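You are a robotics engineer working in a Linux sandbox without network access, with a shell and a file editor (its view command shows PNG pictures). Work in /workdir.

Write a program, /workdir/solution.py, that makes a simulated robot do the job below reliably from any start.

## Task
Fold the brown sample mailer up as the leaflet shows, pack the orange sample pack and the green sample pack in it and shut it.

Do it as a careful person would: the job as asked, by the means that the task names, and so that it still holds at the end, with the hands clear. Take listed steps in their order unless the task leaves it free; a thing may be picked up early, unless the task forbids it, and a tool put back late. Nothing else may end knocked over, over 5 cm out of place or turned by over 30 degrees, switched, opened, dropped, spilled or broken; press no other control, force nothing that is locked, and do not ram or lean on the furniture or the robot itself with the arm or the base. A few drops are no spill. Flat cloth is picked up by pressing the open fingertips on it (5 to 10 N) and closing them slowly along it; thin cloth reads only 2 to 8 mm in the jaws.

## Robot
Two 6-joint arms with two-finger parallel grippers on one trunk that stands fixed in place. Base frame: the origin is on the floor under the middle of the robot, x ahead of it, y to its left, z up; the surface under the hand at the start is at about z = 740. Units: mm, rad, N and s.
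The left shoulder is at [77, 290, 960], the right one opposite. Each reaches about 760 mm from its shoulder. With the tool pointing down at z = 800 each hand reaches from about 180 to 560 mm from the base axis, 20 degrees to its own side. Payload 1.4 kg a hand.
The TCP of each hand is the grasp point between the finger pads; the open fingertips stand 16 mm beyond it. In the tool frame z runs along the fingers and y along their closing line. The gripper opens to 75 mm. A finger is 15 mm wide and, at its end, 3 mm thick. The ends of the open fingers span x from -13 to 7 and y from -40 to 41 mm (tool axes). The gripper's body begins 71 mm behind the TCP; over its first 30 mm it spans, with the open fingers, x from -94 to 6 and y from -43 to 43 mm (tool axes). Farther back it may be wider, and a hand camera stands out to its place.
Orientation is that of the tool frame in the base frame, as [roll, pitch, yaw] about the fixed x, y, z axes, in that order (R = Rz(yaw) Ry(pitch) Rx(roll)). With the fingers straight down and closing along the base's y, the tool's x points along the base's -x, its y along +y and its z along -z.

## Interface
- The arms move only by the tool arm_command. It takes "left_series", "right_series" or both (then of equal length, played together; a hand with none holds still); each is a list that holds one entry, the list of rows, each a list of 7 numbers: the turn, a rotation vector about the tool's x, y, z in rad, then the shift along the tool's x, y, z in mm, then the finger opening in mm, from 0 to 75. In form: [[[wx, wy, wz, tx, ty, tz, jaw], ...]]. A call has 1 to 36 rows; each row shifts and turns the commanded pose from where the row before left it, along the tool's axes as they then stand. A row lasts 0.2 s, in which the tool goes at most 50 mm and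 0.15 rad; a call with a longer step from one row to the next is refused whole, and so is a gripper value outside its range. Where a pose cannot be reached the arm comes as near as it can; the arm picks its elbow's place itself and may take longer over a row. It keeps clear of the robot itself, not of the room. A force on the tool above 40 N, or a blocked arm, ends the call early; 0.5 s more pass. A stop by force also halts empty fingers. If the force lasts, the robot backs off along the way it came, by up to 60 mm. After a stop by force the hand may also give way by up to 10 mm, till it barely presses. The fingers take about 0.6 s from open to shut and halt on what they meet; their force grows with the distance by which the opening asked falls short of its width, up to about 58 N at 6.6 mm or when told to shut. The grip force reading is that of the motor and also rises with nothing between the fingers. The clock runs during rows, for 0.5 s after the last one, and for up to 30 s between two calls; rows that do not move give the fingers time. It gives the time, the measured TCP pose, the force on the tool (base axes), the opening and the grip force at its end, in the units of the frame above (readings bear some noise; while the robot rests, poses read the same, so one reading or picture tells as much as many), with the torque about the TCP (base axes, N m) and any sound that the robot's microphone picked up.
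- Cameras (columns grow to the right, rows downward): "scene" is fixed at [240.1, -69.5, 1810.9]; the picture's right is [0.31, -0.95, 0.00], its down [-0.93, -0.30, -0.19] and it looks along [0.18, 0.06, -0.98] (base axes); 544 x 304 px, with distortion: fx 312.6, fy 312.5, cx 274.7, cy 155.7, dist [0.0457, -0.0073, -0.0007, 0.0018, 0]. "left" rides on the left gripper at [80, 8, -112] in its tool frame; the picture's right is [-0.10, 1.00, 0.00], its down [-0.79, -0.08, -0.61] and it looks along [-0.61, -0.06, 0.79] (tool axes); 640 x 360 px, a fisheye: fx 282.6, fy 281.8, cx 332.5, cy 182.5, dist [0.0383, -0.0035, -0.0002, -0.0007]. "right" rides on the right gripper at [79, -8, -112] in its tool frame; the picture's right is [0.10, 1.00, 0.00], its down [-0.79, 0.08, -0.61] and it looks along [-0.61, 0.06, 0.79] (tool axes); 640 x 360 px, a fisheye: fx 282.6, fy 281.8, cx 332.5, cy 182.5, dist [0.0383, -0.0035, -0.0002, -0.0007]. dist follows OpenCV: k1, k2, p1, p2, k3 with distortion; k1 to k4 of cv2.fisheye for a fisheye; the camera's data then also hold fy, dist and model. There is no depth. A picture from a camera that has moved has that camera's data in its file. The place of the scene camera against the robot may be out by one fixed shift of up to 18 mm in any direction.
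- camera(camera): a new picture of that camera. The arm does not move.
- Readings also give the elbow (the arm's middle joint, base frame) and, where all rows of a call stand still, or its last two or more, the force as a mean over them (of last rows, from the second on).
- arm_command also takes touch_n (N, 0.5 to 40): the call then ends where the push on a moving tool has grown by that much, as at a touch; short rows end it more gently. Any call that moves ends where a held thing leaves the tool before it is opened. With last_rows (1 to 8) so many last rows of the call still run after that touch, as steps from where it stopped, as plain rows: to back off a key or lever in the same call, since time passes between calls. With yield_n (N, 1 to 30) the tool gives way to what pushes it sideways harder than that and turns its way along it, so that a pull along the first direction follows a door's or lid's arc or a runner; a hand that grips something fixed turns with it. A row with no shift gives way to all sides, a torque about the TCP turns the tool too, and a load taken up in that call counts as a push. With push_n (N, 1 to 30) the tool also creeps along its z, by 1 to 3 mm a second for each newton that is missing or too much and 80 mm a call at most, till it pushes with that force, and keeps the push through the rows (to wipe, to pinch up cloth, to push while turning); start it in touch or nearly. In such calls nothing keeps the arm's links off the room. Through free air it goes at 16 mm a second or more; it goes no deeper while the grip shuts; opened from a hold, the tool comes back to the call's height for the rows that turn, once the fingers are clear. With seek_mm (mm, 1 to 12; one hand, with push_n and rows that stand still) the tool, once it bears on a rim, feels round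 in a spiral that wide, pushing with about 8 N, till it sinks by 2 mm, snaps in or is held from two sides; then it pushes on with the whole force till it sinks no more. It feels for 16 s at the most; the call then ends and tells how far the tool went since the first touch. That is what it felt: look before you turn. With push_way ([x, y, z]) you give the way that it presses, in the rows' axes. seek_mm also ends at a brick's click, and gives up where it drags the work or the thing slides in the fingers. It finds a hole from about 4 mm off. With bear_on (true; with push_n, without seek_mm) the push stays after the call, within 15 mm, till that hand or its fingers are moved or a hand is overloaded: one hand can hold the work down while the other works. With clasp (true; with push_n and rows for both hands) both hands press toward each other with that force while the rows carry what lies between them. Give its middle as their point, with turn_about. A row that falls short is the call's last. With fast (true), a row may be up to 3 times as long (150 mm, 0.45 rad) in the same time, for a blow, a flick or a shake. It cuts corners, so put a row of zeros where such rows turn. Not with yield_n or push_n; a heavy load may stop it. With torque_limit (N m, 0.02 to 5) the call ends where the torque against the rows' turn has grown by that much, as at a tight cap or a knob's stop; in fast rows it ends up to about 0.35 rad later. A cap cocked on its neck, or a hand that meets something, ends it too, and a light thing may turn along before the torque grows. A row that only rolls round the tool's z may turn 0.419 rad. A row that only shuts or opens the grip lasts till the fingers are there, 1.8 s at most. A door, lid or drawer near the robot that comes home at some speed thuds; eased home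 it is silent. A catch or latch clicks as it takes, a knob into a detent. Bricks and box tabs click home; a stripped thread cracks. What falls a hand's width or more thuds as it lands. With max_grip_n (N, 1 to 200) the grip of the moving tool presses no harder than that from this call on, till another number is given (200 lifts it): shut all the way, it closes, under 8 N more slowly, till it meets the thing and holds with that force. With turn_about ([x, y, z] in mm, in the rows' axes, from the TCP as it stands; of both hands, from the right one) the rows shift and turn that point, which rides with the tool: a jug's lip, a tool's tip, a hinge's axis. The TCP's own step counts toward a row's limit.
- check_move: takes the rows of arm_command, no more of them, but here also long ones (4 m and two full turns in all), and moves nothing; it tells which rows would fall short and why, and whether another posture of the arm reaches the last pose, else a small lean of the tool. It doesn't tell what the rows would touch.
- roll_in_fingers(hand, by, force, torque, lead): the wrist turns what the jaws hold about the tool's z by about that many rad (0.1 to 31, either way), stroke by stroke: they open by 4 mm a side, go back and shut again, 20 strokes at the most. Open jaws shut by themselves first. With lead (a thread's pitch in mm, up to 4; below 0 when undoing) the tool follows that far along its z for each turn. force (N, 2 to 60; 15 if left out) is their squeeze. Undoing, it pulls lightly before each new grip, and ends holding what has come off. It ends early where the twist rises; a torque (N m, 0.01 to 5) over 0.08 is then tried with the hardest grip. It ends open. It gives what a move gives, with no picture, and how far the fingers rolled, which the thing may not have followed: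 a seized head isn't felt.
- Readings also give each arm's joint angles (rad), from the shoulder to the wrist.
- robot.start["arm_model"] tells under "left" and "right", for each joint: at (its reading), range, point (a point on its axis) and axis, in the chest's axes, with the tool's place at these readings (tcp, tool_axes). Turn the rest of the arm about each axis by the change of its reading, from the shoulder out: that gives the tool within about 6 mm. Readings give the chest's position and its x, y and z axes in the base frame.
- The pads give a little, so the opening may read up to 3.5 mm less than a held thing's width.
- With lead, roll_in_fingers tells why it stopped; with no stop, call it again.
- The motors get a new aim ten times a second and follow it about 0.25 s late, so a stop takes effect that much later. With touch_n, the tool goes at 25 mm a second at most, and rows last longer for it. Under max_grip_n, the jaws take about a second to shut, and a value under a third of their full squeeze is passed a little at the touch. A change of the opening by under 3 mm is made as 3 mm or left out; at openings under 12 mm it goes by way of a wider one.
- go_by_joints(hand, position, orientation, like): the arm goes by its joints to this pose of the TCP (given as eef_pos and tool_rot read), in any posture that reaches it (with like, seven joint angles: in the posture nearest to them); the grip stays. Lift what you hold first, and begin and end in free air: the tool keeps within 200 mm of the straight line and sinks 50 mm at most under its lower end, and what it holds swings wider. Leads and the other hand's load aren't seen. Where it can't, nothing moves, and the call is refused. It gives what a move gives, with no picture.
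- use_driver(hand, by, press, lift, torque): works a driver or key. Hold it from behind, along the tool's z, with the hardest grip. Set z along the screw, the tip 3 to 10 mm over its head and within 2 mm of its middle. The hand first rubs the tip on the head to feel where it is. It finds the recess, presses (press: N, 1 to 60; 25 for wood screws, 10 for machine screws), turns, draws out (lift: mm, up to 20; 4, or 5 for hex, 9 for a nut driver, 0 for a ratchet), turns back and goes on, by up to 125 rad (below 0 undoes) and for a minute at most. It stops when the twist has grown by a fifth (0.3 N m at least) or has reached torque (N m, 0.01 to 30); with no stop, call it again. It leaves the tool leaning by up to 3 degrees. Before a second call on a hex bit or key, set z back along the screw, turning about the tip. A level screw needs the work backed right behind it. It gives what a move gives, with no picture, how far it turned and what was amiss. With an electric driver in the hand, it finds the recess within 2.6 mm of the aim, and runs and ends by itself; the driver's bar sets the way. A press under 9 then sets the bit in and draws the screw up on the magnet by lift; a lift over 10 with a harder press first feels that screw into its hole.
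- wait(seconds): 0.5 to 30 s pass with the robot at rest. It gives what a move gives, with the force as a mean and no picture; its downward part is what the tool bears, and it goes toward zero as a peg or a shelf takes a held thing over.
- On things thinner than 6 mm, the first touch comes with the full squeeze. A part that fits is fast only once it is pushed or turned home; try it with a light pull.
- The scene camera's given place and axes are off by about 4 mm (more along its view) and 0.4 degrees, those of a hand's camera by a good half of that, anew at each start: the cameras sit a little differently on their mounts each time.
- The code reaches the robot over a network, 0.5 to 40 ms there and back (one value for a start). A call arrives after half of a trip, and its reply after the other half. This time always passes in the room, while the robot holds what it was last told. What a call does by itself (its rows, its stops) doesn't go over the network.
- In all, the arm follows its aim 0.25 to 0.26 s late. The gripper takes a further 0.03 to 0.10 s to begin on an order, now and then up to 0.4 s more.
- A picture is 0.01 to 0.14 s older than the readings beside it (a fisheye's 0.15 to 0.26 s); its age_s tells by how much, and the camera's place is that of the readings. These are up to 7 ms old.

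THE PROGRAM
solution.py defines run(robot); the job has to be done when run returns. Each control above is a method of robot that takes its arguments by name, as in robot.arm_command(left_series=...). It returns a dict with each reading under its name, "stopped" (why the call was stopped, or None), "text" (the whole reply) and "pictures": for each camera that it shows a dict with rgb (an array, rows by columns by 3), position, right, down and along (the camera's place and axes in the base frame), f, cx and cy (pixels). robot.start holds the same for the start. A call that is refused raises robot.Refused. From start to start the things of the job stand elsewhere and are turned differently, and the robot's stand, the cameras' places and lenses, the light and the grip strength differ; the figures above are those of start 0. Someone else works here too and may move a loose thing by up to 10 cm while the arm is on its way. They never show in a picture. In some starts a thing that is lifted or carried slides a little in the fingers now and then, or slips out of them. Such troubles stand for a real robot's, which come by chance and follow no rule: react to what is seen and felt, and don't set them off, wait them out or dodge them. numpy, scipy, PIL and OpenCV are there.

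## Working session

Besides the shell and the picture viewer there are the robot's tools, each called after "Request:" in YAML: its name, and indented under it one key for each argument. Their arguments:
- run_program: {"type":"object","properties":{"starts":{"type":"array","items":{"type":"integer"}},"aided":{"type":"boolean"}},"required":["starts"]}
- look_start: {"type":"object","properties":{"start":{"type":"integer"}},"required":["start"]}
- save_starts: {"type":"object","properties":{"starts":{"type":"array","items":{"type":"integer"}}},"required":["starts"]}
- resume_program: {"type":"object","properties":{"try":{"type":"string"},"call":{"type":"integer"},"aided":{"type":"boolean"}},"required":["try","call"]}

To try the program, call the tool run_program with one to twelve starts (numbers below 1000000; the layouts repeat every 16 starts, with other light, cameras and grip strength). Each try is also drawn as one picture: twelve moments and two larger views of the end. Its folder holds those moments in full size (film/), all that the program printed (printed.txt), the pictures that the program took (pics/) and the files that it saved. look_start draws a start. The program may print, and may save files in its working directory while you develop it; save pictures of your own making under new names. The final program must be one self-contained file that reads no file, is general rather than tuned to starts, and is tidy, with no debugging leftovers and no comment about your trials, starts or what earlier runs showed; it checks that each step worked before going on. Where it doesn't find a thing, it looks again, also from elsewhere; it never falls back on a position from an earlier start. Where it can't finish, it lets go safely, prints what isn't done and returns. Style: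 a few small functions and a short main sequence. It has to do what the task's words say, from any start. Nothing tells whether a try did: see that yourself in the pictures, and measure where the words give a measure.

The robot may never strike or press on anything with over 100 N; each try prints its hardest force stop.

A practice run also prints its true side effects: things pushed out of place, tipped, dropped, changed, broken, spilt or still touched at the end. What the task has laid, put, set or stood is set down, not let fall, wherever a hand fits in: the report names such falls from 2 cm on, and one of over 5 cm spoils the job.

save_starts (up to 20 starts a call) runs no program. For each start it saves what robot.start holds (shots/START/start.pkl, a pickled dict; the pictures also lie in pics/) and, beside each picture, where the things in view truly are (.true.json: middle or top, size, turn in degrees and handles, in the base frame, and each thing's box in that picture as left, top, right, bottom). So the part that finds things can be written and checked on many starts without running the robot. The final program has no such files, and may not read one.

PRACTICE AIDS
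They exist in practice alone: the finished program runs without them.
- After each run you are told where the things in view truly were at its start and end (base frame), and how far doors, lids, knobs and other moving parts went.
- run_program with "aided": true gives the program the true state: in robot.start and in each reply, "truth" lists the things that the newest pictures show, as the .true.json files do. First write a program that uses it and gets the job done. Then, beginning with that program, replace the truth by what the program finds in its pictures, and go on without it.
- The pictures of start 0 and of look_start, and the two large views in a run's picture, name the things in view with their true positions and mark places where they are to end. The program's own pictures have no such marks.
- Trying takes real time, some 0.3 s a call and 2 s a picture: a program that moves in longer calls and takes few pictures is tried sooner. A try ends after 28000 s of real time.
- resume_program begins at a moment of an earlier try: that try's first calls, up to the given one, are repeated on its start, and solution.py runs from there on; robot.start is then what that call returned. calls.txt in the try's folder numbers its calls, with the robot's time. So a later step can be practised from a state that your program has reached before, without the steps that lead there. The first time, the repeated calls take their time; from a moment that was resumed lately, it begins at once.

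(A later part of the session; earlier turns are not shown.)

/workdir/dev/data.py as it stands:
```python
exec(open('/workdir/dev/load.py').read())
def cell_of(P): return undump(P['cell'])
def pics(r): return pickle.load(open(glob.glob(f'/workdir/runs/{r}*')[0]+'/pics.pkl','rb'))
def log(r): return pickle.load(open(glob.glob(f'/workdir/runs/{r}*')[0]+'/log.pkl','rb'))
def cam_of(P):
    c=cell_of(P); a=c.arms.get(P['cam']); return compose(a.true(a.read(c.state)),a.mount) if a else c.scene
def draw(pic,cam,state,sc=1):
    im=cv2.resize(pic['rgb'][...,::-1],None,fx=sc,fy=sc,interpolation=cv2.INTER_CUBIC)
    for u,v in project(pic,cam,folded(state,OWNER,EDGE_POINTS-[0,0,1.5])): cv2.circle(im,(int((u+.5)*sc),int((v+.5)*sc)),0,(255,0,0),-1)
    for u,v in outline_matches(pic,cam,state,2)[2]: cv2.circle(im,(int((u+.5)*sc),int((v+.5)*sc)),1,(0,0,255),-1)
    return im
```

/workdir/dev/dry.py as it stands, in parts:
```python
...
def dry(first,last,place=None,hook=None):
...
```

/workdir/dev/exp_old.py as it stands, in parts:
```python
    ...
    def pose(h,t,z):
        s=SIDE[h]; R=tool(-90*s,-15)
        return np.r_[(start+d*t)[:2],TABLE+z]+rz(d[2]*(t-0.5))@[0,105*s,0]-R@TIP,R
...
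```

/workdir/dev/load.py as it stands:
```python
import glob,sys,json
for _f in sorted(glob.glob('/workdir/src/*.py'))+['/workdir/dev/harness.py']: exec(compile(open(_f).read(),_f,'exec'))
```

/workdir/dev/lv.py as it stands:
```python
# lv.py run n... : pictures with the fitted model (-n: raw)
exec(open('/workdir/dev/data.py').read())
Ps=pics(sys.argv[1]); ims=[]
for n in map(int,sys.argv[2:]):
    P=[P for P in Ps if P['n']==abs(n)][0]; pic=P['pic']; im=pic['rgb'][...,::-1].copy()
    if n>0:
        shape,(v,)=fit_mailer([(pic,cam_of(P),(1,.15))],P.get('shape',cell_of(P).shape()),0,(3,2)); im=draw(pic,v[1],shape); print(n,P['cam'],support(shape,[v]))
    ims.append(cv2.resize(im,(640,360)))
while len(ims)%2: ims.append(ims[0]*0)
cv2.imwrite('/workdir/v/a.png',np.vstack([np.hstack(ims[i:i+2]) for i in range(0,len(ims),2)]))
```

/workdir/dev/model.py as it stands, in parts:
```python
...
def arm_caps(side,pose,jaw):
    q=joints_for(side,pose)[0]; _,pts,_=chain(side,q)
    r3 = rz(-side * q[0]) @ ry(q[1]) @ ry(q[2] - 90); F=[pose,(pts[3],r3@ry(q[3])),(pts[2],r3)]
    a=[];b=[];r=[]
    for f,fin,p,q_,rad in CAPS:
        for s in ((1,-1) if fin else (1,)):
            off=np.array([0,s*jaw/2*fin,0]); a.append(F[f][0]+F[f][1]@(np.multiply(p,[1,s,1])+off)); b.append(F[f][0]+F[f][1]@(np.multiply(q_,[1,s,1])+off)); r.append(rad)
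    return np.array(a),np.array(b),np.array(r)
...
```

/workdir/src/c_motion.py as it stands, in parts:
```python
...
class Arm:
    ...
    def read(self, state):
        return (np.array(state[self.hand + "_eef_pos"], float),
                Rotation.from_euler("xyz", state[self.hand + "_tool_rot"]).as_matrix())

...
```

Request:
run_program:
  starts: [2,5,7]
  aided: true

```text
start 2: the program ran to its end; ended at 990 s after 572 calls; force stops 0; side effects: none; picture: runs/115_start2/film.png
truly, at the start (base frame, mm): brown sample mailer middle [274.0, -6.0, 741.0], turned -81.0 degrees; orange sample pack middle [301.0, 367.0, 749.0], turned -69.0 degrees; brown sample mailer inside top [278.0, -5.0, 743.0], turned -81.0 degrees; green sample pack middle [369.0, -250.0, 749.0], turned -146.0 degrees; brown sample mailer left wall top middle [249.0, 157.0, 741.0], turned to 0.0 degrees (shut 90.0, open 0.0); brown sample mailer right outer wall middle [294.0, -135.0, 741.0], turned to 0.0 degrees (shut 90.0, open 0.0); brown sample mailer left inner wall middle [244.0, 191.0, 741.0], turned to 0.0 degrees (shut 90.0, open 0.0); brown sample mailer left outer wall middle [254.0, 122.0, 741.0], turned to 0.0 degrees (shut 90.0, open 0.0); brown sample mailer left back ear middle [346.0, 129.0, 741.0], turned to 0.0 degrees (shut 90.0, open 0.0); brown sample mailer right wall top middle [299.0, -169.0, 741.0], turned to 0.0 degrees (shut 90.0, open 0.0); brown sample mailer right back ear middle [383.0, -113.0, 741.0], turned to 0.0 degrees (shut 90.0, open 0.0); brown sample mailer right inner wall middle [304.0, -203.0, 741.0], turned to 0.0 degrees (shut 90.0, open 0.0); brown sample mailer right front ear middle [202.0, -141.0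, 741.0], turned to -0.0 degrees (shut 90.0, open 0.0); brown sample mailer left front ear middle [165.0, 101.0, 741.0], turned to -0.0 degrees (shut 90.0, open 0.0); brown sample mailer back wall middle [366.0, 8.0, 741.0], turned to -0.0 degrees (shut 90.0, open 0.0); brown sample mailer left lid wing middle [440.0, 131.0, 741.0], turned to 0.0 degrees (shut 90.0, open 0.0)
truly, at the end (base frame, mm): brown sample mailer left wall top middle [374.0, 106.0, 805.0], turned to 86.9 degrees (shut 90.0, open 0.0); brown sample mailer right wall top middle [375.0, -85.0, 805.0], turned to 88.7 degrees (shut 90.0, open 0.0); brown sample mailer left outer wall middle [374.0, 109.0, 773.0], turned to 89.6 degrees (shut 90.0, open 0.0); brown sample mailer left lid wing middle [375.0, 96.0, 779.0], turned to 94.6 degrees (shut 90.0, open 0.0); brown sample mailer left inner wall middle [374.0, 102.0, 774.0], turned to 92.4 degrees (shut 90.0, open 0.0); brown sample mailer right outer wall middle [375.0, -88.0, 773.0], turned to 89.6 degrees (shut 90.0, open 0.0); brown sample mailer right lid wing middle [376.0, -76.0, 779.0], turned to 91.7 degrees (shut 90.0, open 0.0); brown sample mailer right inner wall middle [375.0, -81.0, 774.0], turned to 90.7 degrees (shut 90.0, open 0.0); brown sample mailer lid middle [375.0, 10.0, 802.0], turned to 91.2 degrees (shut 90.0, open 0.0); brown sample mailer back wall middle [436.0, 11.0, 773.0], turned to 91.0 degrees (shut 90.0, open 0.0); brown sample mailer front wall middle [313.0, 10.0, 773.0], turned to 89.3 degrees (shut 90.0, open 0.0); mailer leaflet middle [776.0, 146.0, 873.0], turned -95.0 degrees
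truly, parts that move: brown sample mailer left wall top turns from 90 (shut) to 0 (open) degrees: 0 at the start, -1.5 to 91.2 on the way, 86.9 at the end; brown sample mailer right outer wall turns from 90 (shut) to 0 (open) degrees: 0 at the start, -0.1 to 90.5 on the way, 89.6 at the end; brown sample mailer left inner wall turns from 90 (shut) to 0 (open) degrees: 0 at the start, 0 to 129.8 on the way, 92.4 at the end; brown sample mailer left outer wall turns from 90 (shut) to 0 (open) degrees: 0 at the start, -0.1 to 90.5 on the way, 89.6 at the end; brown sample mailer left back ear turns from 90 (shut) to 0 (open) degrees: 0 at the start, -78.8 to 156.7 on the way, 89.5 at the end; brown sample mailer right wall top turns from 90 (shut) to 0 (open) degrees: 0 at the start, -1.1 to 90.4 on the way, 88.7 at the end; brown sample mailer right back ear turns from 90 (shut) to 0 (open) degrees: 0 at the start, -78.8 to 153.3 on the way, 89.5 at the end; brown sample mailer right inner wall turns from 90 (shut) to 0 (open) degrees: 0 at the start, -0.1 to 126.5 on the way, 90.7 at the end
Trouble: the lid is not in the jaws
Trouble: a move was stopped: out of reach
END shut_lid 989.9

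start 5: the program ran to its end; ended at 154 s after 101 calls; force stops 0; side effects: none; picture: runs/115_start5/film.png
truly, at the start (base frame, mm): brown sample mailer middle [268.0, -54.0, 741.0], turned -109.0 degrees; orange sample pack middle [359.0, 372.0, 749.0], turned 47.0 degrees; brown sample mailer inside top [272.0, -56.0, 743.0], turned -109.0 degrees; green sample pack middle [264.0, -337.0, 749.0], turned -18.0 degrees; brown sample mailer right back ear middle [314.0, -200.0, 741.0], turned to 0.0 degrees (shut 90.0, open 0.0); brown sample mailer right lid wing middle [406.0, -220.0, 741.0], turned to 0.0 degrees (shut 90.0, open 0.0); brown sample mailer back wall middle [356.0, -85.0, 741.0], turned to -0.0 degrees (shut 90.0, open 0.0); brown sample mailer lid middle [442.0, -116.0, 741.0], turned to 0.0 degrees (shut 90.0, open 0.0); brown sample mailer right outer wall middle [225.0, -177.0, 741.0], turned to 0.0 degrees (shut 90.0, open 0.0); brown sample mailer right wall top middle [213.0, -210.0, 741.0], turned to 0.0 degrees (shut 90.0, open 0.0); brown sample mailer left front ear middle [222.0, 92.0, 741.0], turned to -0.0 degrees (shut 90.0, open 0.0); brown sample mailer left outer wall middle [311.0, 68.0, 741.0], turned to 0.0 degrees (shut 90.0, open 0.0); brown sample mailer left wall top middle [323.0, 101.0, 741.0], turned to 0.0 degrees (shut 90.0, open 0.0); brown sample mailer right inner wall middle [202.0, -242.0, 741.0], turned to 0.0 degrees (shut 90.0, open 0.0); brown sample mailer left inner wall middle [334.0, 133.0, 741.0], turned to 0.0 degrees (shut 90.0, open 0.0); brown sample mailer front wall middle [181.0, -24.0, 741.0], turned to 0.0 degrees (shut 90.0, open 0.0)
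truly, at the end (base frame, mm): brown sample mailer middle [268.0, -54.0, 741.0], turned -109.0 degrees; orange sample pack middle [347.0, 436.0, 749.0], turned 0.0 degrees; brown sample mailer inside top [272.0, -56.0, 743.0], turned -109.0 degrees; green sample pack middle [264.0, -337.0, 749.0], turned -18.0 degrees; brown sample mailer right lid wing middle [406.0, -220.0, 741.0], turned to 0.0 degrees (shut 90.0, open 0.0); brown sample mailer right back ear middle [314.0, -200.0, 741.0], turned to 0.0 degrees (shut 90.0, open 0.0); brown sample mailer left inner wall middle [334.0, 133.0, 741.0], turned to 0.0 degrees (shut 90.0, open 0.0); brown sample mailer lid middle [442.0, -116.0, 741.0], turned to 0.0 degrees (shut 90.0, open 0.0); brown sample mailer left wall top middle [323.0, 101.0, 741.0], turned to 0.0 degrees (shut 90.0, open 0.0); brown sample mailer back wall middle [356.0, -85.0, 741.0], turned to -0.0 degrees (shut 90.0, open 0.0); brown sample mailer tuck flap middle [525.0, -145.0, 741.0], turned to -0.0 degrees (shut 90.0, open 0.0); brown sample mailer left outer wall middle [311.0, 68.0, 741.0], turned to 0.0 degrees (shut 90.0, open 0.0); brown sample mailer right outer wall middle [225.0, -177.0, 741.0], turned to 0.0 degrees (shut 90.0, open 0.0); brown sample mailer right wall top middle [213.0, -210.0, 741.0], turned to 0.0 degrees (shut 90.0, open 0.0); brown sample mailer right inner wall middle [202.0, -242.0, 741.0], turned to 0.0 degrees (shut 90.0, open 0.0); brown sample mailer left back ear middle [395.0, 30.0, 741.0], turned to 0.0 degrees (shut 90.0, open 0.0)
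truly, parts that move: brown sample mailer right back ear turns from 90 (shut) to 0 (open) degrees: 0 at the start, 0 to 0 on the way, 0 at the end; brown sample mailer right lid wing turns from 90 (shut) to 0 (open) degrees: 0 at the start, 0 to 0 on the way, 0 at the end; brown sample mailer back wall turns from 90 (shut) to 0 (open) degrees: -0 at the start, -0 to -0 on the way, -0 at the end; brown sample mailer lid turns from 90 (shut) to 0 (open) degrees: 0 at the start, 0 to 0 on the way, 0 at the end; brown sample mailer right outer wall turns from 90 (shut) to 0 (open) degrees: 0 at the start, 0 to 0 on the way, 0 at the end; brown sample mailer right wall top turns from 90 (shut) to 0 (open) degrees: 0 at the start, 0 to 0 on the way, 0 at the end; brown sample mailer left front ear turns from 90 (shut) to 0 (open) degrees: -0 at the start, -0 to -0 on the way, -0 at the end; brown sample mailer left outer wall turns from 90 (shut) to 0 (open) degrees: 0 at the start, 0 to 0 on the way, 0 at the end
Trouble: a move was stopped: out of reach
Trouble: a move was stopped: out of reach
Trouble: a move was stopped: out of reach
Trouble: a move was stopped: out of reach
Not done clear_packR
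END clear_packR 154.0

start 7: the program ran to its end; ended at 935 s after 535 calls; force stops 0; side effects: none; picture: runs/115_start7/film.png
truly, at the start (base frame, mm): brown sample mailer middle [289.0, 22.0, 741.0], turned -72.0 degrees; orange sample pack middle [337.0, 409.0, 749.0], turned 54.0 degrees; brown sample mailer inside top [293.0, 23.0, 743.0], turned -72.0 degrees; green sample pack middle [360.0, -331.0, 749.0], turned -131.0 degrees; brown sample mailer left back ear middle [339.0, 167.0, 741.0], turned to 0.0 degrees (shut 90.0, open 0.0); brown sample mailer left outer wall middle [249.0, 146.0, 741.0], turned to 0.0 degrees (shut 90.0, open 0.0); brown sample mailer left wall top middle [238.0, 179.0, 741.0], turned to 0.0 degrees (shut 90.0, open 0.0); brown sample mailer left inner wall middle [228.0, 211.0, 741.0], turned to 0.0 degrees (shut 90.0, open 0.0); brown sample mailer back wall middle [378.0, 51.0, 741.0], turned to -0.0 degrees (shut 90.0, open 0.0); brown sample mailer left front ear middle [164.0, 110.0, 741.0], turned to -0.0 degrees (shut 90.0, open 0.0); brown sample mailer left lid wing middle [431.0, 184.0, 741.0], turned to 0.0 degrees (shut 90.0, open 0.0); brown sample mailer front wall middle [201.0, -7.0, 741.0], turned to 0.0 degrees (shut 90.0, open 0.0); brown sample mailer lid middle [465.0, 79.0, 741.0], turned to 0.0 degrees (shut 90.0, open 0.0); brown sample mailer right back ear middle [414.0, -66.0, 741.0], turned to 0.0 degrees (shut 90.0, open 0.0); brown sample mailer right outer wall middle [329.0, -102.0, 741.0], turned to 0.0 degrees (shut 90.0, open 0.0); brown sample mailer tuck flap middle [548.0, 106.0, 741.0], turned to -0.0 degrees (shut 90.0, open 0.0)
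truly, at the end (base frame, mm): brown sample mailer left wall top middle [356.0, 102.0, 805.0], turned to 87.0 degrees (shut 90.0, open 0.0); brown sample mailer right wall top middle [362.0, -89.0, 805.0], turned to 89.2 degrees (shut 90.0, open 0.0); brown sample mailer left outer wall middle [356.0, 105.0, 773.0], turned to 89.6 degrees (shut 90.0, open 0.0); brown sample mailer right outer wall middle [362.0, -92.0, 773.0], turned to 89.6 degrees (shut 90.0, open 0.0); brown sample mailer left lid wing middle [357.0, 92.0, 779.0], turned to 93.3 degrees (shut 90.0, open 0.0); brown sample mailer left inner wall middle [356.0, 98.0, 774.0], turned to 92.3 degrees (shut 90.0, open 0.0); brown sample mailer right lid wing middle [362.0, -79.0, 779.0], turned to 93.2 degrees (shut 90.0, open 0.0); brown sample mailer right inner wall middle [362.0, -85.0, 774.0], turned to 90.1 degrees (shut 90.0, open 0.0); brown sample mailer lid middle [359.0, 7.0, 802.0], turned to 91.2 degrees (shut 90.0, open 0.0); brown sample mailer back wall middle [420.0, 8.0, 773.0], turned to 91.0 degrees (shut 90.0, open 0.0); brown sample mailer front wall middle [297.0, 5.0, 773.0], turned to 89.3 degrees (shut 90.0, open 0.0); mailer leaflet middle [767.0, 41.0, 873.0], turned -80.0 degrees
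truly, parts that move: brown sample mailer left back ear turns from 90 (shut) to 0 (open) degrees: 0 at the start, -78.9 to 154.6 on the way, 89.5 at the end; brown sample mailer left outer wall turns from 90 (shut) to 0 (open) degrees: 0 at the start, -0.1 to 90.5 on the way, 89.6 at the end; brown sample mailer left wall top turns from 90 (shut) to 0 (open) degrees: 0 at the start, -1.3 to 90 on the way, 87 at the end; brown sample mailer left inner wall turns from 90 (shut) to 0 (open) degrees: 0 at the start, -0.3 to 127.5 on the way, 92.3 at the end; brown sample mailer back wall turns from 90 (shut) to 0 (open) degrees: -0 at the start, -0.6 to 161.6 on the way, 91 at the end; brown sample mailer left front ear turns from 90 (shut) to 0 (open) degrees: -0 at the start, -58.4 to 157.2 on the way, 89.5 at the end; brown sample mailer left lid wing turns from 90 (shut) to 0 (open) degrees: 0 at the start, 0 to 156.1 on the way, 93.3 at the end; brown sample mailer front wall turns from 90 (shut) to 0 (open) degrees: 0 at the start, 0 to 154.9 on the way, 89.3 at the end
END shut_lid 935.2
```

```bash
cd /workdir && python3 dev/p.py 115_start5 clear_packR | head -20; python3 dev/p.py 115_start2 raise_back; grep -n -B4 -A6 "out of reach" runs/115_start2/log.txt | cut -c1-130
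```

```text
# 115_start5
58 seek_pack: R[167 -277 210] f[3 1 2] g75/0 |[0 0 1]|
59 PACK green None true [91 -268 9 2]
60 seek_pack: R[111 -254 210] e[2 -1 1] f[-3 -1 -2] g75/0
61 PACK green [88 -270 2] true [91 -268 9 2]
[call 62 right hand out of reach, approached as far as the arm can: row 5 (row 5: the arm would meet the robot's body; short by 14 mm an]
62 take_pack: R[62 -265 130] e[22 6 57] f[2 0 1] g75/0
Trouble: a move was stopped: out of reach
63 let_go: R[67 -264 133] e[5 1 0] f[-1 -1 -2] g75/0
64 let_go: R[52 -263 208] e[6 0 0] f[0 -1 -3] g75/0
69 LOOK [279 -54 -20]
70 seek_pack: R[168 -279 212] e[2 -3 3] f[0 0 0] g75/0 |[0 -1 1]|
71 PACK green None true [92 -268 9 2]
72 seek_pack: R[112 -256 211] e[2 -2 2] f[-2 0 -1] g75/0
73 PACK green [89 -271 2] true [92 -268 9 2]
[call 74 right hand out of reach, approached as far as the arm can: row 5 (row 5: the arm would meet the robot's body; short by 15 mm an]
74 take_pack: R[67 -268 131] e[26 5 57] f[3 0 0] g75/0
Trouble: a move was stopped: out of reach
75 let_go: R[72 -266 134] e[5 1 0] f[1 0 -2] g75/0
76 let_go: R[55 -265 208] e[6 1 -1] f[0 -1 -2] g75/0
# 115_start2
170 pinch_up: R[-96 33 83] e[-2 -2 -1] f[-1 0 2] g75/0
171 pinch_up: R[-95 30 8] e[-2 -4 0] f[0 -1 2] g75/0
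172 settle: R[-91 38 8] e[2 3 0] f[-3 -4 2] g75/0
173 settle: R[-94 35 7] f[1 4 -2] g75/0
174 settle: R[-94 34 8] f[1 3 -1] g75/0
175 pinch_up: R[-87 35 3] f[-3 -3 2] g75/0
176 pinch_up: R[-94 28 -4] e[-8 -7 -7] f[1 0 28] g74/0
177 pinch_up: R[-96 28 -4] e[-8 -6 -7] f[2 2 27] g71/11 |[-2 -1 0]|
178 pinch_up: R[-88 29 12] e[-1 -6 -7] f[-1 0 28] g68/11 |[-2 -1 0]| F=28
179 pinch_up: R[-82 31 21] e[-1 -4 -8] f[0 0 24] g59/16 F=47
180 pinch_up: R[-83 32 26] e[-2 -3 -3] f[0 0 5] g59/5
181 pinch_up: R[-82 32 24] e[-1 -3 -5] f[5 2 7] g59/4 L[41 219 225] f[-3 0 -2] g75/0
182 pinch_up: R[-88 36 33] e[-2 1 -2] f[5 3 -2] g75/0 F=22
183 pinch_up: R[-96 35 69] e[-4 0 -4] f[2 4 -1] g75/0
184 watch: |[-1 0 -1]|
187 LOOK [360 2 0] err[-1 -1 -1] F=21
188 take_lid: R[-69 -18 86] e[-2 -3 -5] f[3 3 0] g75/0 |[0 -2 0]|
189 take_lid: R[-74 -25 7] e[-6 -10 -7] f[-2 -5 30] g74/0 |[0 -2 0] z3 t2| F=2
190 take_lid: L[183 176 93] e[-1 -1 -3] f[1 -1 2] g75/0 |[0 -2 0] z3 t2|
191 take_lid: L[207 64 51] e[2 -1 2] f[-5 1 3] g75/0 |[0 -2 0] z3 t2|
192 take_lid: L[192 68 65] e[-3 0 -1] f[5 0 -4] g26/0 |[0 -2 0] z3 t2|
193 take_lid: R[-74 -27 6] e[-6 -12 -9] f[0 -1 28] g74/0 |[0 -2 0]| F=10
194 take_lid: R[-53 -28 -4] e[-12 -13 -9] f[1 -3 32] g20/0 |[-2 -1 -1]|
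195 take_lid: L[75 66 148] f[4 0 -2] g26/0 |[-2 -1 -1]|
196 take_lid: L[77 68 140] f[2 1 0] g13/0 |[-2 -1 0]|
197 take_lid: L[77 68 140] f[0 1 1] g0/9 |[-2 -1 0]|
Trouble: the lid is not in the jaws
198 let_go: L[77 69 142] f[1 -1 -3] g0/9 |[-2 -1 0]|
199 let_go: L[81 138 177] e[2 0 -1] f[-2 -2 0] g0/8 |[-2 -1 0]|
200 watch: |[-2 -1 0]|
201 let_go: R[-41 -23 3] e[12 5 4] f[3 -3 19] g39/0 |[-3 -1 0]|
202 let_go: R[-49 -28 78] e[4 0 -3] f[0 0 -2] g40/0 |[-4 -2 0]|
203 watch: |[-4 -1 -1]|
204 watch: |[-4 -1 -1]|
207 LOOK [357 1 0] moved [-3 -1 0] err[-1 0 -1] F=13
208 pinch_up: R[-95 33 80] e[-2 -2 -3] f[0 0 2] g75/0
209 pinch_up: R[-95 32 4] e[-2 -3 -3] f[1 -1 1] g75/0
210 settle: R[-91 38 7] e[2 3 0] f[-1 -4 1] g75/0
211 settle: R[-93 34 7] f[1 4 -2] g75/0
212 settle: R[-93 36 8] f[0 -2 -1] g75/0
213 settle: R[-94 35 7] f[1 2 -1] g75/0
214 pinch_up: R[-93 32 2] e[-6 -3 -2] f[-3 -3 4] g75/0
215 pinch_up: R[-99 26 -6] e[-12 -9 -8] f[-4 0 28] g75/0
216 pinch_up: R[-99 26 -5] e[-11 -9 -8] f[3 1 27] g70/1 |[-2 -1 0]|
217 pinch_up: R[-89 29 12] e[-2 -6 -7] f[1 1 27] g65/9 |[-2 -1 0]| F=31
218 pinch_up: R[-82 30 21] e[-1 -5 -8] f[0 2 24] g59/8 |[-2 -1 0]| F=52
219 pinch_up: R[-83 32 25] e[-2 -3 -4] f[2 2 6] g59/7 |[-2 -1 0]|
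220 pinch_up: R[-87 36 35] f[5 3 -1] g75/0 |[-2 -1 0]| F=23
221 pinch_up: R[-98 34 72] e[-5 -1 -2] f[2 4 -1] g75/0 |[-2 -1 0]|
222 watch: |[-2 0 -1]|
225 LOOK [354 1 0] moved [-2 0 0] err[0 0 -1] F=23
226 take_lid: R[-73 -20 91] e[-5 -5 0] f[2 3 -1] g75/0
227 take_lid: R[-75 -20 10] e[-7 -5 -4] f[-2 -2 21] g75/0 |[-1 -2 1] z13 t11| F=11
228 take_lid: L[183 177 93] e[-1 0 -3] f[-1 0 3] g75/0 |[-1 -2 1] z13 t11|
229 take_lid: L[206 65 50] f[-6 0 3] g75/0 |[-1 -2 1] z13 t11|
230 take_lid: L[194 68 65] f[6 0 -3] g26/0 |[-2 -2 0] z16 t15| F=14
231 take_lid: R[-74 -20 10] e[-6 -5 -5] f[-2 1 22] g74/0 |[0 -2 0]| B=20 lid=8 Lw=8
232 take_lid: R[-55 -22 0] e[-14 -6 -5] f[0 0 25] g20/0 |[-5 -3 0]|
233 take_lid: L[79 66 148] e[3 0 0] f[5 -1 -2] g26/0 |[-5 -2 0]| B=73
234 take_lid: L[81 67 142] e[4 -1 2] f[0 0 1] g14/1 |[-5 -3 0]| B=75 Lw=1
235 take_lid: L[77 67 142] e[0 -1 2] f[-4 0 0] g2/58 |[-5 -3 0]| lid=12
236 overbend: L[62 66 144] e[-11 -2 3] f[7 2 2] g2/58 |[-5 -3 0]| B=87 lid=0
237 overbend: L[71 67 142] e[4 -1 3] f[3 2 7] g2/58 |[-5 -3 0]| B=85 lid=-3
238 overbend: L[67 67 141] e[6 -1 5] f[4 3 14] g2/58 |[-5 -3 0]| B=90 lid=-10
239 overbend: L[56 67 139] e[-4 -1 2] f[4 1 7] g2/58 |[-5 -3 0]| B=104 lid=-28
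240 overbend: L[40 66 133] e[-9 -2 0] f[7 2 3] g2/58 |[-5 -3 0]| B=121 lid=-44
241 overbend: L[32 67 128] e[-7 -1 2] f[6 1 4] g2/58 |[-5 -3 0]| B=129 lid=-51
242 overbend: L[25 67 122] e[-5 -1 3] f[5 2 9] g2/57 |[-5 -3 0]| B=136 lid=-57
243 overbend: L[19 67 116] e[-2 -1 6] f[4 3 14] g2/58 |[-5 -3 0]| B=143 LBe=-15 RBe=-15 lid=-63
244 overbend: L[13 67 108] e[-3 -1 7] f[3 10 22] g2/58 |[-5 -3 0]| B=149 LBe=-33 RBe=-33 lid=-70
245 overbend: L[10 67 98] e[-5 -1 3] f[1 6 17] g2/57 |[-5 -3 0]| B=160 LBe=-73 RBe=-73 lid=-81
246 overbend: L[9 67 97] e[-5 -1 2] f[1 8 17] g2/58 |[-5 -3 0]| LBe=-78 RBe=-78
247 overbend: L[7 68 95] e[-8 0 0] f[2 6 21] g2/58 |[-5 -3 0]|
248 overbend: L[10 66 97] e[-4 -2 3] f[3 6 17] g2/58 |[-5 -3 0]|
250 raise_back: L[66 66 143] e[-5 -2 2] f[-6 0 -2] g2/58 |[-3 -4 0]| B=100 LBe=-45 RBe=-45 lid=-21
251 raise_back: L[65 65 142] e[-5 -3 2] f[-3 -1 1] g40/0 |[-3 -4 0]| lid=-32
252 raise_back: L[89 178 143] e[-1 0 -2] f[4 -1 -2] g61/0 |[-3 -4 0]| B=90
253 lift: R[-40 -14 72] e[2 2 2] f[1 1 -3] g20/0 |[-3 -4 -1]| lid=-39
254 watch: |[-3 -4 -1]|
257 LOOK [350 -3 0] moved [-4 -3 0] F=17 B=89 lid=-38 LBe=-46 RBe=-46
319-380 lock_tabs: L[23.6 96.2 13.2] e[-0.4 2.2 0.7] f[-8 6 20] g14/2 |box [-0.6 0.6 -0.4] z0 t0| Lo=90 Lt=90 Li=90 Ro=0 Rt=0 F=90
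320-381 lock_tabs: L[24.5 97.2 13.6] e[0.5 3.2 4.6] f[-12 5 27] g14/3 |box [-0.6 0.6 -0.4] z0 t0| Lo=90 Lt=91 Li=89 Ro=0 Rt=0 F=90
321-382 lock_tabs: L[25.8 95.9 14.5] e[ 1.8 -0.1 5.5] f[-9 4 23] g9/37 |box [-0.3 0.6 -0.4] z0 t0| Lo=90 Lt=91 Li=89 Ro=0 Rt=0 F=9
322-== close_sideR call 382 t 658.1
323:  [call 383 right hand out of reach, approached as far as the arm can: row 8 (row 8: the arm would meet the other arm; short b
324-383 lift: R[ -5.8 -26.3 70.7] e[ -4.9 -2. -39.3] f[ 0 0 -3] g0/44 |box [-0.1 0.6 -0.2] z0 t0| Lo=90 Lt=91 Li=89 Ro=0 F=90 B=90
325:Trouble: a move was stopped: out of reach
326-384 let_go: L[28.1 90. 16.4] e[ 2.4 -5.7 -1.3] f[-1 -1 5] g29/0 |box [ 0.9 3.1 -0.8] z4 t2| Lo=90 Lt=91 Li=89 Ro=0 F=90 B=90 L
327-385 let_go: L[25.7 96.5 90.3] e[-0.1 0.8 -9.4] f[ 0 -1 -2] g29/0 |box [ 0.9 6.6 -0.2] z0 t0| Lo=90 Lt=90 Li=89 Ro=0 F=90 B=90 
328-386 watch: |box [ 0.9 6.6 -0.2] z0 t0| Lo=90 Lt=90 Li=89 Ro=0 Rt=-1 F=90 B=90 LFe=90 RFe=92 RBe=90 lid=-42 Rw=0
329-387 let_go: R[ -5.7 -26.3 76.2] e[0.1 0.1 2. ] f[ 0 0 -2] g0/44 |box [ 0.9 6.6 -0.2] z0 t0| Lo=90 Lt=90 Li=89 Ro=0 Rt=-1 F=90 
330-388 let_go: R[ -3.8 -64.6 143.1] e[3.8 1.1 2.3] f[ 1 0 -1] g0/44 |box [ 1. 6.7 -0.3] z0 t0| Lt=90 Ro=0 Rt=-1 Ri=14 F=90 B=90 R
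331-389 watch: |box [ 0.4 6.6 -0.2] z0 t0| Lo=90 Lt=90 Li=89 Ro=0 Rt=-1 Ri=14 LFe=90 RFe=92 LBe=90 RBe=90 Lw=1 Rw=0
```

```bash
cd /workdir && grep -h "CAL" runs/115*/log.txt; python3 dev/p.py 115_start7 raise_front | head -12; python3 dev/p.py 115_start7 release_tray shut_lid | cut -c1-150
```

```text
43 CAL [272.   -8.    8.3] gauge [2.  2.  0.7]
135 CAL [358.7  -0.6   0.4] gauge [2.3 2.6 0.6]
43 CAL [279.4 -54.6 -19.6] gauge [-11.4   0.1   0. ]
43 CAL [305.   19.1  17. ] gauge [-15.5   3.3   1. ]
144 CAL [358.    0.1   1.2] gauge [-16.    3.9   0.8]
# 115_start7
232 slide: L[-4 105 60] e[-5 5 -1] f[0 0 2] R[-9 -103 61] e[-8 -3 -1] f[-1 0 1]
233 slide: L[-2 105 13] e[-3 5 -1] f[-1 1 2] R[-4 -102 13] e[-4 -2 -1] f[-1 0 2] |[2 -1 0]|
234 slide: L[-1 104 2] e[-2 4 -2] f[2 -1 11] R[-3 -102 3] e[-2 -2 -2] f[0 -1 12] |[2 -1 0]|
235 slide: L[3 102 3] e[-7 2 -2] f[-5 1 4] R[-9 -102 3] e[-17 -3 -2] f[-6 -2 8] |[-5 0 -1]| B=87
236 slide: L[3 97 63] e[2 -3 1] f[1 0 -2] R[-1 -96 63] e[0 4 1] f[1 0 -2] |[-5 -1 -1]|
237 watch: |[-5 -1 -1]|
240 LOOK [380 1 -1] moved [-6 1 -1] B=87
241 raise_front: R[-137 -29 73] e[-2 -4 -2] f[2 2 -1] L[19 221 133] f[4 1 0]
242 pin: L[13 10 83] e[0 2 -1] f[-4 1 1]
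243 pin: L[3 17 -4] e[-11 9 -12] f[-4 7 31]
244 raise_front: L[1 18 -6] e[-13 10 -13] f[0 7 34]
# 115_start7
390 release_tray: R[27 -96 19] e[3 0 1] f[3 2 -7] g9/32 |[2 -2 -1] z1 t1|
391 unclamp: R[27 -96 20] e[3 0 2] f[3 2 -7] g9/32 |[2 -2 -1] z1 t1|
392 unclamp: R[23 -97 18] f[2 2 -3] g34/0 |[3 -2 -1]|
393 unclamp: R[-14 -221 97] f[3 2 -1] g34/0 |[3 -3 0]|
394 watch: |[3 -3 0]|
395 release_tray: L[24 94 18] e[0 -2 0] f[2 0 -2] g9/26 z2 t1|
396 unclamp: L[24 95 17] f[2 -2 -2] g9/26 |[-2 1 0] z2 t1|
397 unclamp: L[22 96 16] e[-2 0 -2] f[1 -1 -2] g34/0 |[-2 1 1]|
398 unclamp: L[-15 220 96] f[2 -1 -1] g34/0 |[-2 1 0]|
399 watch: |[-3 2 0]|
400 watch: |[-3 2 0]|
403 LOOK [378 2 0] moved [-3 2 0] Ro=90 Rt=88 Ri=91
404 seek_pack: L[-39 367 208] f[0 0 1] g74/0
405 PACK orange [-20 438 0] true [-26 435 9 1]
406 take_pack: L[-70 436 73] e[-2 -1 0] f[3 2 0] g74/0
407 PACK orange [-18 438 0] true [-26 435 9 1]
408 take_pack: L[-37 438 32] f[-3 -1 2] g74/0
409 PACK orange [-19 437 0] true [-26 435 9 1]
410 take_pack: L[-21 437 7] e[-2 0 0] f[-2 0 2] g74/0
411 settle: L[-20 436 7] f[-3 -1 1] g74/0
412 take_pack: L[-17 438 8] e[2 2 0] f[-1 0 2] g44/10
413 lift: L[-14 439 96] e[5 2 3] f[0 0 -2] g44/10
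414 lower_pack: L[-9 230 102] f[-5 -1 0] g44/10
415 lower_pack: L[15 3 78] e[-5 3 -5] f[3 -2 -1] g44/10 ou=15 oz=80
416 lower_pack: L[27 1 41] e[0 1 -3] f[-2 0 2] g44/10 ou=25 oz=43
417 lower_pack: L[26 1 25] e[-1 1 -3] f[0 0 2] g44/10 oz=27
418 lower_pack: L[26 2 14] e[-1 2 -2] f[0 1 6] g44/10 oz=18
419 lower_pack: L[27 1 14] e[-1 1 -2] f[-1 0 3] g44/10
420 lower_pack: L[29 -1 15] f[1 0 1] g50/0 ou=28 oz=12
421 lower_pack: L[18 -2 98] e[3 -2 0] f[-1 0 -1] g50/0
422 stow_pack: L[2 70 112] e[2 0 -1] f[-2 0 -1] g75/0
423 PACK orange [30 1 90] true [30 6 12 91]
424 stow_pack: L[-9 230 111] e[1 0 -2] f[4 -1 -1] g75/0
425 watch: |[1 -2 0]|
428 LOOK [377 1 0]
429 seek_pack: R[-34 -370 211] f[4 -2 2] g75/0
430 PACK green [35 -386 0] true [38 -384 9 1]
431 take_pack: R[-15 -385 72] e[-2 1 -1] f[0 1 1] g75/0
432 PACK green [35 -384 0] true [38 -384 9 1]
433 take_pack: R[16 -385 33] f[-3 0 2] g75/0
434 PACK green [34 -383 0] true [38 -384 9 1]
435 take_pack: R[33 -384 9] f[-2 0 2] g75/0
436 settle: R[36 -383 8] e[2 0 0] f[-4 1 2] g75/0
437 settle: R[30 -382 5] e[-4 1 -2] f[2 0 -1] g75/0
438 settle: R[37 -384 10] e[3 -1 2] f[-2 1 1] g75/0
439 settle: R[32 -382 6] e[-2 1 -1] f[2 -1 -1] g75/0
440 take_pack: R[34 -383 7] f[-2 0 0] g44/10
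441 lift: R[37 -384 94] e[3 -1 1] f[0 -1 -2] g44/10
442 lower_pack: R[-10 -229 102] f[-2 -1 -1] g44/10
443 lower_pack: R[-17 1 82] e[3 1 -2] f[-5 -4 0] g44/10 gu=-17 gz=86
444 lower_pack: R[-29 2 42] e[-2 2 -2] f[0 0 1] g44/10 gu=-27 gz=46
445 lower_pack: R[-29 2 25] e[-2 2 -2] f[0 -1 2] g44/10 gz=30
446 lower_pack: R[-28 2 15] e[-1 2 -1] f[0 -1 2] g44/10 gz=19
447 lower_pack: R[-16 0 10] e[-3 0 -2] f[2 3 -1] g44/10 ou=34 gu=-15 gz=13
448 lower_pack: R[-15 0 10] e[-2 0 -2] f[3 1 -2] g50/0 |[2 -1 -1]| ou=37
449 lower_pack: R[-13 1 98] f[1 0 -2] g50/0 |[4 -1 -1]|
450 stow_pack: R[-2 -69 111] e[-2 1 -1] f[4 2 -1] g75/0 |[4 -1 -1]|
451 PACK green [-14 4 88] true [-11 -1 12 90]
452 stow_pack: R[-11 -230 111] e[-1 0 -2] f[3 1 0] g75/0 |[4 -1 -1]|
453 watch: |[4 0 0]|
456 LOOK [381 1 -1] moved [3 0 -1]
457 clamp: L[-23 201 111] e[-3 1 -4] f[2 -2 -2] g40/0
458 clamp: L[-17 95 34] f[-1 -1 4] g40/0
459 clamp: L[-16 94 34] e[2 -1 -1] f[-2 1 1] g9/24 |[0 2 0]|
460 clamp: L[-18 94 33] e[0 -1 -2] f[0 0 9] g9/25 |[0 2 0]|
461 shift_tray: L[-17 94 34] f[-3 2 6] g9/25 |[-2 0 0]|
462 watch: |[-2 0 0]|
464 LOOK [386 6 -2] moved [-2 1 0]
465 bend_tuck: R[172 -152 192] e[1 0 -4] f[-6 1 1] g55/0
466 bend_tuck: R[169 -60 176] e[-2 2 0] f[-4 0 1] g55/0
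467 bend_tuck: R[145 -60 188] e[-1 2 2] f[1 -1 2] g9/6 lid=-39 T=24
468 bend_tuck: R[144 -60 188] e[-2 2 2] f[5 0 2] g9/6 L[-18 93 35] f[1 -1 -1] g9/25 |[-2 1 0]|
469 bend_tuck: R[140 -61 188] e[-6 1 2] f[0 1 2] g3/9 T=35
470 bend_tuck: R[108 -60 157] e[-2 2 -1] f[1 0 4] g2/17 |[-1 2 0]| lid=-43 T=120
472 bend_tuck: R[-9 -61 187] f[2 1 -1] g2/17 |[-3 1 -1]| lid=14 T=60
473 bend_tuck: R[-9 -62 187] f[2 0 -4] g55/0 |[-3 1 -1]| lid=0
474 bend_tuck: R[21 -172 201] e[4 -2 5] f[0 2 -3] g55/0 |[-3 1 -1]|
475 shift_tray: L[-17 94 35] f[1 0 -3] g9/25 |[-2 2 -1]|
476 unclamp: L[-17 94 35] f[0 0 -3] g9/25 |[-2 2 -1]|
477 unclamp: L[-18 96 34] e[-1 2 0] f[1 0 0] g34/0 |[-2 2 -1]|
478 unclamp: L[-15 222 98] e[-1 2 1] f[2 -1 -1] g34/0 |[-2 2 -1]|
479 watch: |[-2 2 -1]|
480 watch: |[-2 2 -1]|
483 LOOK [373 2 -2] moved [-3 2 -1] err[2 0 0] lid=0 T=61
484 take_wings: L[54 199 121] e[-5 2 -6] f[0 1 1] g50/0 R[61 -199 122] e[-3 -3 -5] f[-1 0 2] g50/0 |[2 0 0]|
485 take_wings: L[56 122 125] e[-5 -1 -2] f[2 2 -1] g50/0 R[58 -123 124] e[-5 0 -3] f[1 0 2] g50/0 |[2 0 0]|
486 take_wings: L[60 122 126] e[-2 0 -1] f[1 1 -2] g12/0 R[62 -123 126] f[-3 1 1] g12/0
487 take_wings: L[51 121 126] e[-2 0 -1] f[3 0 0] g2/20 R[52 -123 125] e[-1 -1 -2] f[2 -1 0] g3/17 |[0 -1 1]| Lw=13 Rw=15
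488 take_wings: L[56 122 129] e[6 2 3] f[-3 0 1] g2/20 R[56 -122 128] e[6 -1 1] f[-4 -1 1] g3/17 |[12 0 0] z2 t2| oz=15 gu=-18 Lw=21 Rw=22
489 turn_wing_in: L[33 66 128] e[3 -3 2] f[0 2 0] g2/19 |[6 0 0]| Lw=117
491 turn_wing_in: L[29 104 126] e[0 3 0] f[2 -2 -2] g2/20 |[2 4 0]| Lw=68 Rw=18
492 turn_wing_in: L[27 101 126] e[-2 0 0] f[2 0 0] g23/0 |[2 4 0]|
493 turn_wing_in: L[78 132 129] e[10 2 -1] f[-3 -2 1] g60/0 |[2 4 0]|
494 bend_wings: L[62 112 128] e[-5 2 -1] f[4 2 -1] g60/0 |[2 4 0]|
495 bend_wings: L[53 54 127] e[-1 2 -3] f[0 2 0] g19/1 |[4 -4 2]| Lw=154 Rw=23
496 turn_wing_in: R[34 -66 126] e[4 3 0] f[0 -3 1] g3/18 |[7 -2 2]| Rw=119
498 turn_wing_in: R[33 -110 125] e[4 -9 -1] f[2 1 -2] g3/17 |[8 -16 3]| ou=34 Lw=146 Rw=72
499 turn_wing_in: R[30 -102 127] f[0 0 -4] g24/0 |[8 -14 2]| oz=12 Rw=68
500 turn_wing_in: R[77 -130 129] e[10 0 -1] f[-3 1 2] g60/0 |[7 -14 2]|
501 bend_wings: R[66 -110 128] e[-1 0 -2] f[4 -3 -1] g60/0 |[7 -14 2]| Rw=77
502 bend_wings: R[55 -54 125] e[1 -2 -4] f[-4 -2 2] g20/3 |[4 -1 -1]| gu=-23 Lw=156 Rw=156
504 bend_wings: L[52 152 128] e[0 2 -1] f[-3 -2 0] g41/0 R[54 -151 128] e[2 -1 -2] f[2 0 0] g40/0 |[8 -2 1]| lid=-3 Lw=94 Rw=93
505 watch: |[8 -2 1]|
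508 LOOK [379 2 0] moved [6 -1 1] err[2 -1 0] Lw=93 Rw=93
509 PACK orange None true [36 6 12 92]
510 PACK green [-26 10 90] true [-23 -4 12 91]
511 PACK green [-26 10 90] true [-23 -4 12 91]
512 lead_tuck_in: R[20 -179 217] e[0 1 -2] f[4 0 2] g60/0 L[66 190 124] e[-4 0 -1] f[-4 0 0] |[2 -1 0]|
513 lead_tuck_in: R[83 -4 228] e[2 1 -2] f[-6 -3 -2] g57/0 |[2 -1 0]|
514 lead_tuck_in: R[50 -5 185] f[-6 -4 0] g35/0 |[2 -1 0]| lid=3 T=81
515 lead_tuck_in: R[-23 -6 134] e[-5 -1 -2] f[2 1 1] g49/1 |[3 1 0]| lid=43 T=84
516 lead_tuck_in: L[104 -10 41] e[0 -2 1] f[-7 3 1] |[5 2 0]|
517 lead_tuck_in: L[63 -6 38] e[-5 2 -2] f[6 0 -1] |[-1 2 0]| lid=40 T=95
518 lead_tuck_in: R[-33 -6 109] e[-12 -2 -8] f[0 2 1] g38/1 |[-2 1 0]| lid=57 T=113
519 lead_tuck_in: R[-33 -6 95] e[-6 -1 -7] f[-3 -2 4] g39/2 |[-2 2 0]| lid=63 T=120
520 lead_tuck_in: R[-40 -7 74] e[-6 -2 -10] f[-3 -1 7] g42/2 |[-2 1 0]| lid=75 T=113
521 lead_tuck_in: R[-38 -6 83] e[-1 -1 -3] f[-4 -2 4] g42/3 lid=72 T=108
522 lead_tuck_in: R[-38 -5 88] e[4 0 -4] f[-3 0 2] g46/1 |[-2 1 1]| lid=76 T=100
523 lead_tuck_in: R[-40 -6 80] e[3 -1 -4] f[-2 -2 4] g46/0 |[-4 1 1]| lid=85 T=95
524 lead_tuck_in: L[80 -7 40] f[-7 1 0] |[-4 1 1]|
525 lead_tuck_in: L[71 189 124] f[4 0 -1] |[-4 1 1]|
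526 shut_lid: R[-42 0 86] e[0 0 -3] f[-4 -3 1] |[-4 1 1]|
527 shut_lid: R[-44 -4 70] e[-2 -4 -7] f[-1 0 4] |[-4 1 1]| lid=88 T=92
528 shut_lid: R[-44 -5 63] e[-2 -5 -7] f[-1 0 7] |[-4 1 1]| lid=91 T=88
529 shut_lid: R[-45 -5 63] e[-3 -5 -7] f[-1 -2 15] |[-4 1 1]|
530 shut_lid: R[-45 -6 62] e[-3 -6 -8] f[-2 -2 20] |[-4 1 1]|
531 lift: R[-39 1 118] e[3 1 -2] f[0 1 -1] |[-4 1 1]|
532 watch: |[-4 1 1]|
535 LOOK [373 3 1] moved [-5 2 1] lid=85(91) T=91
END shut_lid 935
```

```bash
cd /workdir && for x in 330 340; do echo x $x; python3 dev/dry.py start_sideL:raise_back $x 0 0; done
```

```text
x 330
start_sideL pinch_up {body: 11}
start_sideR pinch_up {body: 11}
raise_back pinch_up {body: -7}
raise_back take_lid {body: 6, table: -2, rfin:F: -2}
time 164
x 340
raise_back pinch_up {body: 1}
raise_back take_lid {table: -2, rfin:F: -2}
time 164
```

```bash
cd /workdir && cat dev/leaf2.py; python3 dev/lv.py 115_start2 -185 -186 -187 && ls runs/115_start2/film | head -30
```

```text
exec(open('/workdir/dev/data.py').read())
ims=[]
for s in range(16):
    pic=pickle.load(open(f'/workdir/shots/{s}/start.pkl','rb'))['pictures']['scene']
    v=top_view(pic,given_pose(pic),np.arange(860,560,-2.),np.arange(300,-300,-2.),TABLE)[...,::-1].copy()
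    for x in (650,700,750): cv2.line(v,(0,(860-x)//2),(20,(860-x)//2),(0,0,255)); cv2.line(v,(119,(860-x)//2),(181,(860-x)//2),(0,0,255))
    cv2.putText(v,str(s),(5,20),0,0.6,(255,0,0),2); ims.append(v)
cv2.imwrite('/workdir/v/a.png',np.vstack([np.hstack(ims[i:i+4]) for i in range(0,16,4)]))
00_0s.png
01_51s.png
02_133s.png
03_197s.png
04_279s.png
05_449s.png
06_512s.png
07_587s.png
08_673s.png
09_787s.png
10_948s.png
11_990s.png
```

View /workdir/v/a.png

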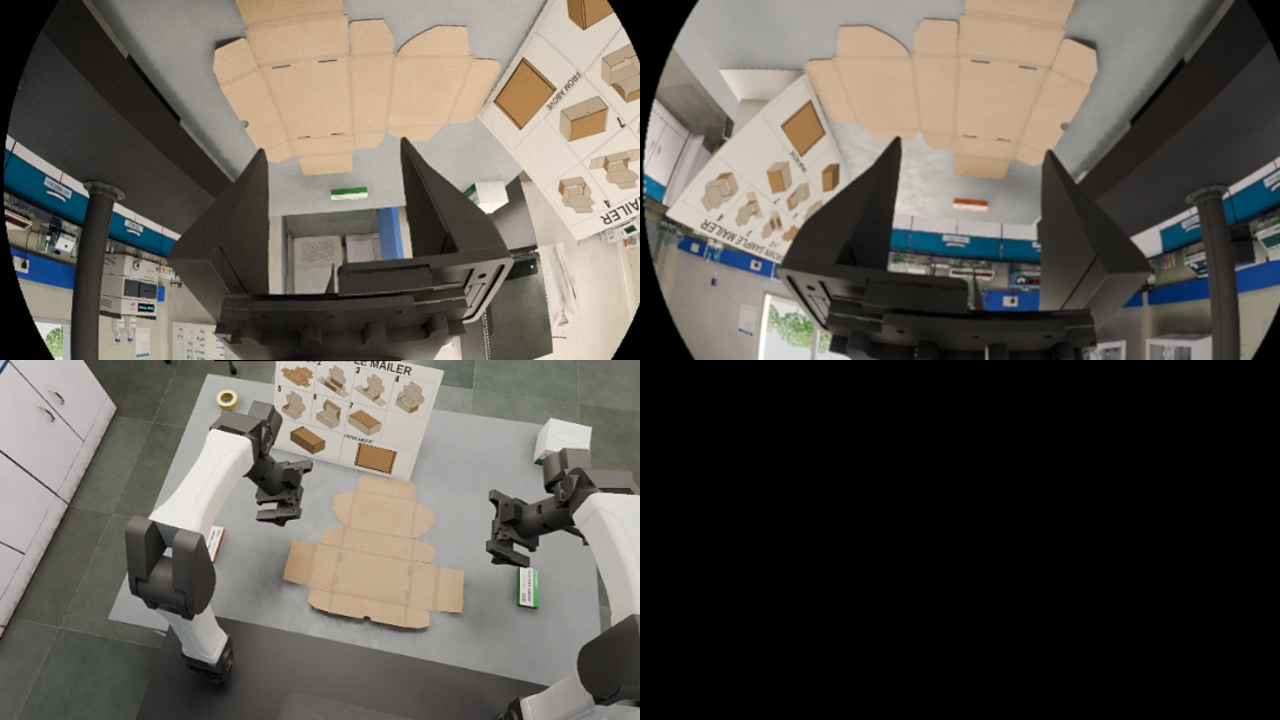

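```bash
cd /workdir && cat > dev/t1.py <<'E'
import sys; sys.argv=['x']; __name__='x'
exec(open('/workdir/dev/dry.py').read())
bg=body_gap; rec=[]
def body_gap(side,pose,jaw):
    a,b,r=arm_caps(side,pose,jaw); X=np.r_[a,b]; dx=X[:,0]-163; dz=np.maximum(X[:,2]-861,810-X[:,2])
    d=(np.hypot(np.maximum(dx,0),np.maximum(dz,0))+np.minimum(np.maximum(dx,dz),0)-np.r_[r,r])-6
    rec.append((d.min(),d.argmin()%len(a),X[d.argmin()].round(),pose[0].round(),jaw)); return d.min()
dry('raise_back','raise_back',(338,0,0))
for r in [r for r in rec if r[0]<14][::2]: print(r)
E
python3 dev/t1.py; grep -h "robot's body" runs/*/log.txt | cut -c1-150 | sort | uniq | head; grep -l "robot's body" runs/*/log.txt runs/*/printed.txt | head
```

```text
raise_back pinch_up {body: 0}
raise_back take_lid {table: -2, rfin:F: -2}
time 164
(np.float64(12.453283065171405), np.int64(4), array([191.,  17., 858.]), array([245.,  31., 802.]), 74.5)
(np.float64(11.244417341012024), np.int64(4), array([190.,  84., 839.]), array([244.,  31., 764.]), 74.5)
(np.float64(12.054382311823161), np.int64(4), array([191.,  84., 835.]), array([245.,  31., 760.]), 74.5)
(np.float64(5.585257871998227), np.int64(4), array([185.,   4., 809.]), array([233.,  15., 748.]), 74.5)
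(np.float64(1.029777626825048), np.int64(4), array([180.,  -1., 806.]), array([223.,   8., 743.]), 68.5)
(np.float64(1.0297776268249912), np.int64(4), array([180.,  -1., 806.]), array([223.,   8., 743.]), 68.5)
  [call 185 right hand out of reach, approached as far as the arm can: row 9 (row 9: the arm would meet the robot's body; short by 13]
  [call 319 left hand out of reach, approached as far as the arm can: row 1 (row 1: the arm would meet the robot's body; short by 18]
  [call 479 left hand out of reach, approached as far as the arm can: row 4 (row 4: the arm would meet the robot's body; short by 16]
  [call 62 right hand out of reach, approached as far as the arm can: row 5 (row 5: the arm would meet the robot's body; short by 14.0 mm an]
  [call 74 right hand out of reach, approached as far as the arm can: row 5 (row 5: the arm would meet the robot's body; short by 15.0 mm an]
  [call 86 right hand out of reach, approached as far as the arm can: row 5 (row 5: the arm would meet the robot's body; short by 13.0 mm an]
  [call 98 right hand out of reach, approached as far as the arm can: row 5 (row 5: the arm would meet the robot's body; short by 16.0 mm an]
runs/098_start0/log.txt
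runs/098_start10/log.txt
runs/099_start10/log.txt
runs/115_start5/log.txt
runs/010_start14/printed.txt
runs/013_start14/printed.txt
runs/021_start14/printed.txt
runs/024_start15/printed.txt
runs/096_start15/printed.txt
```

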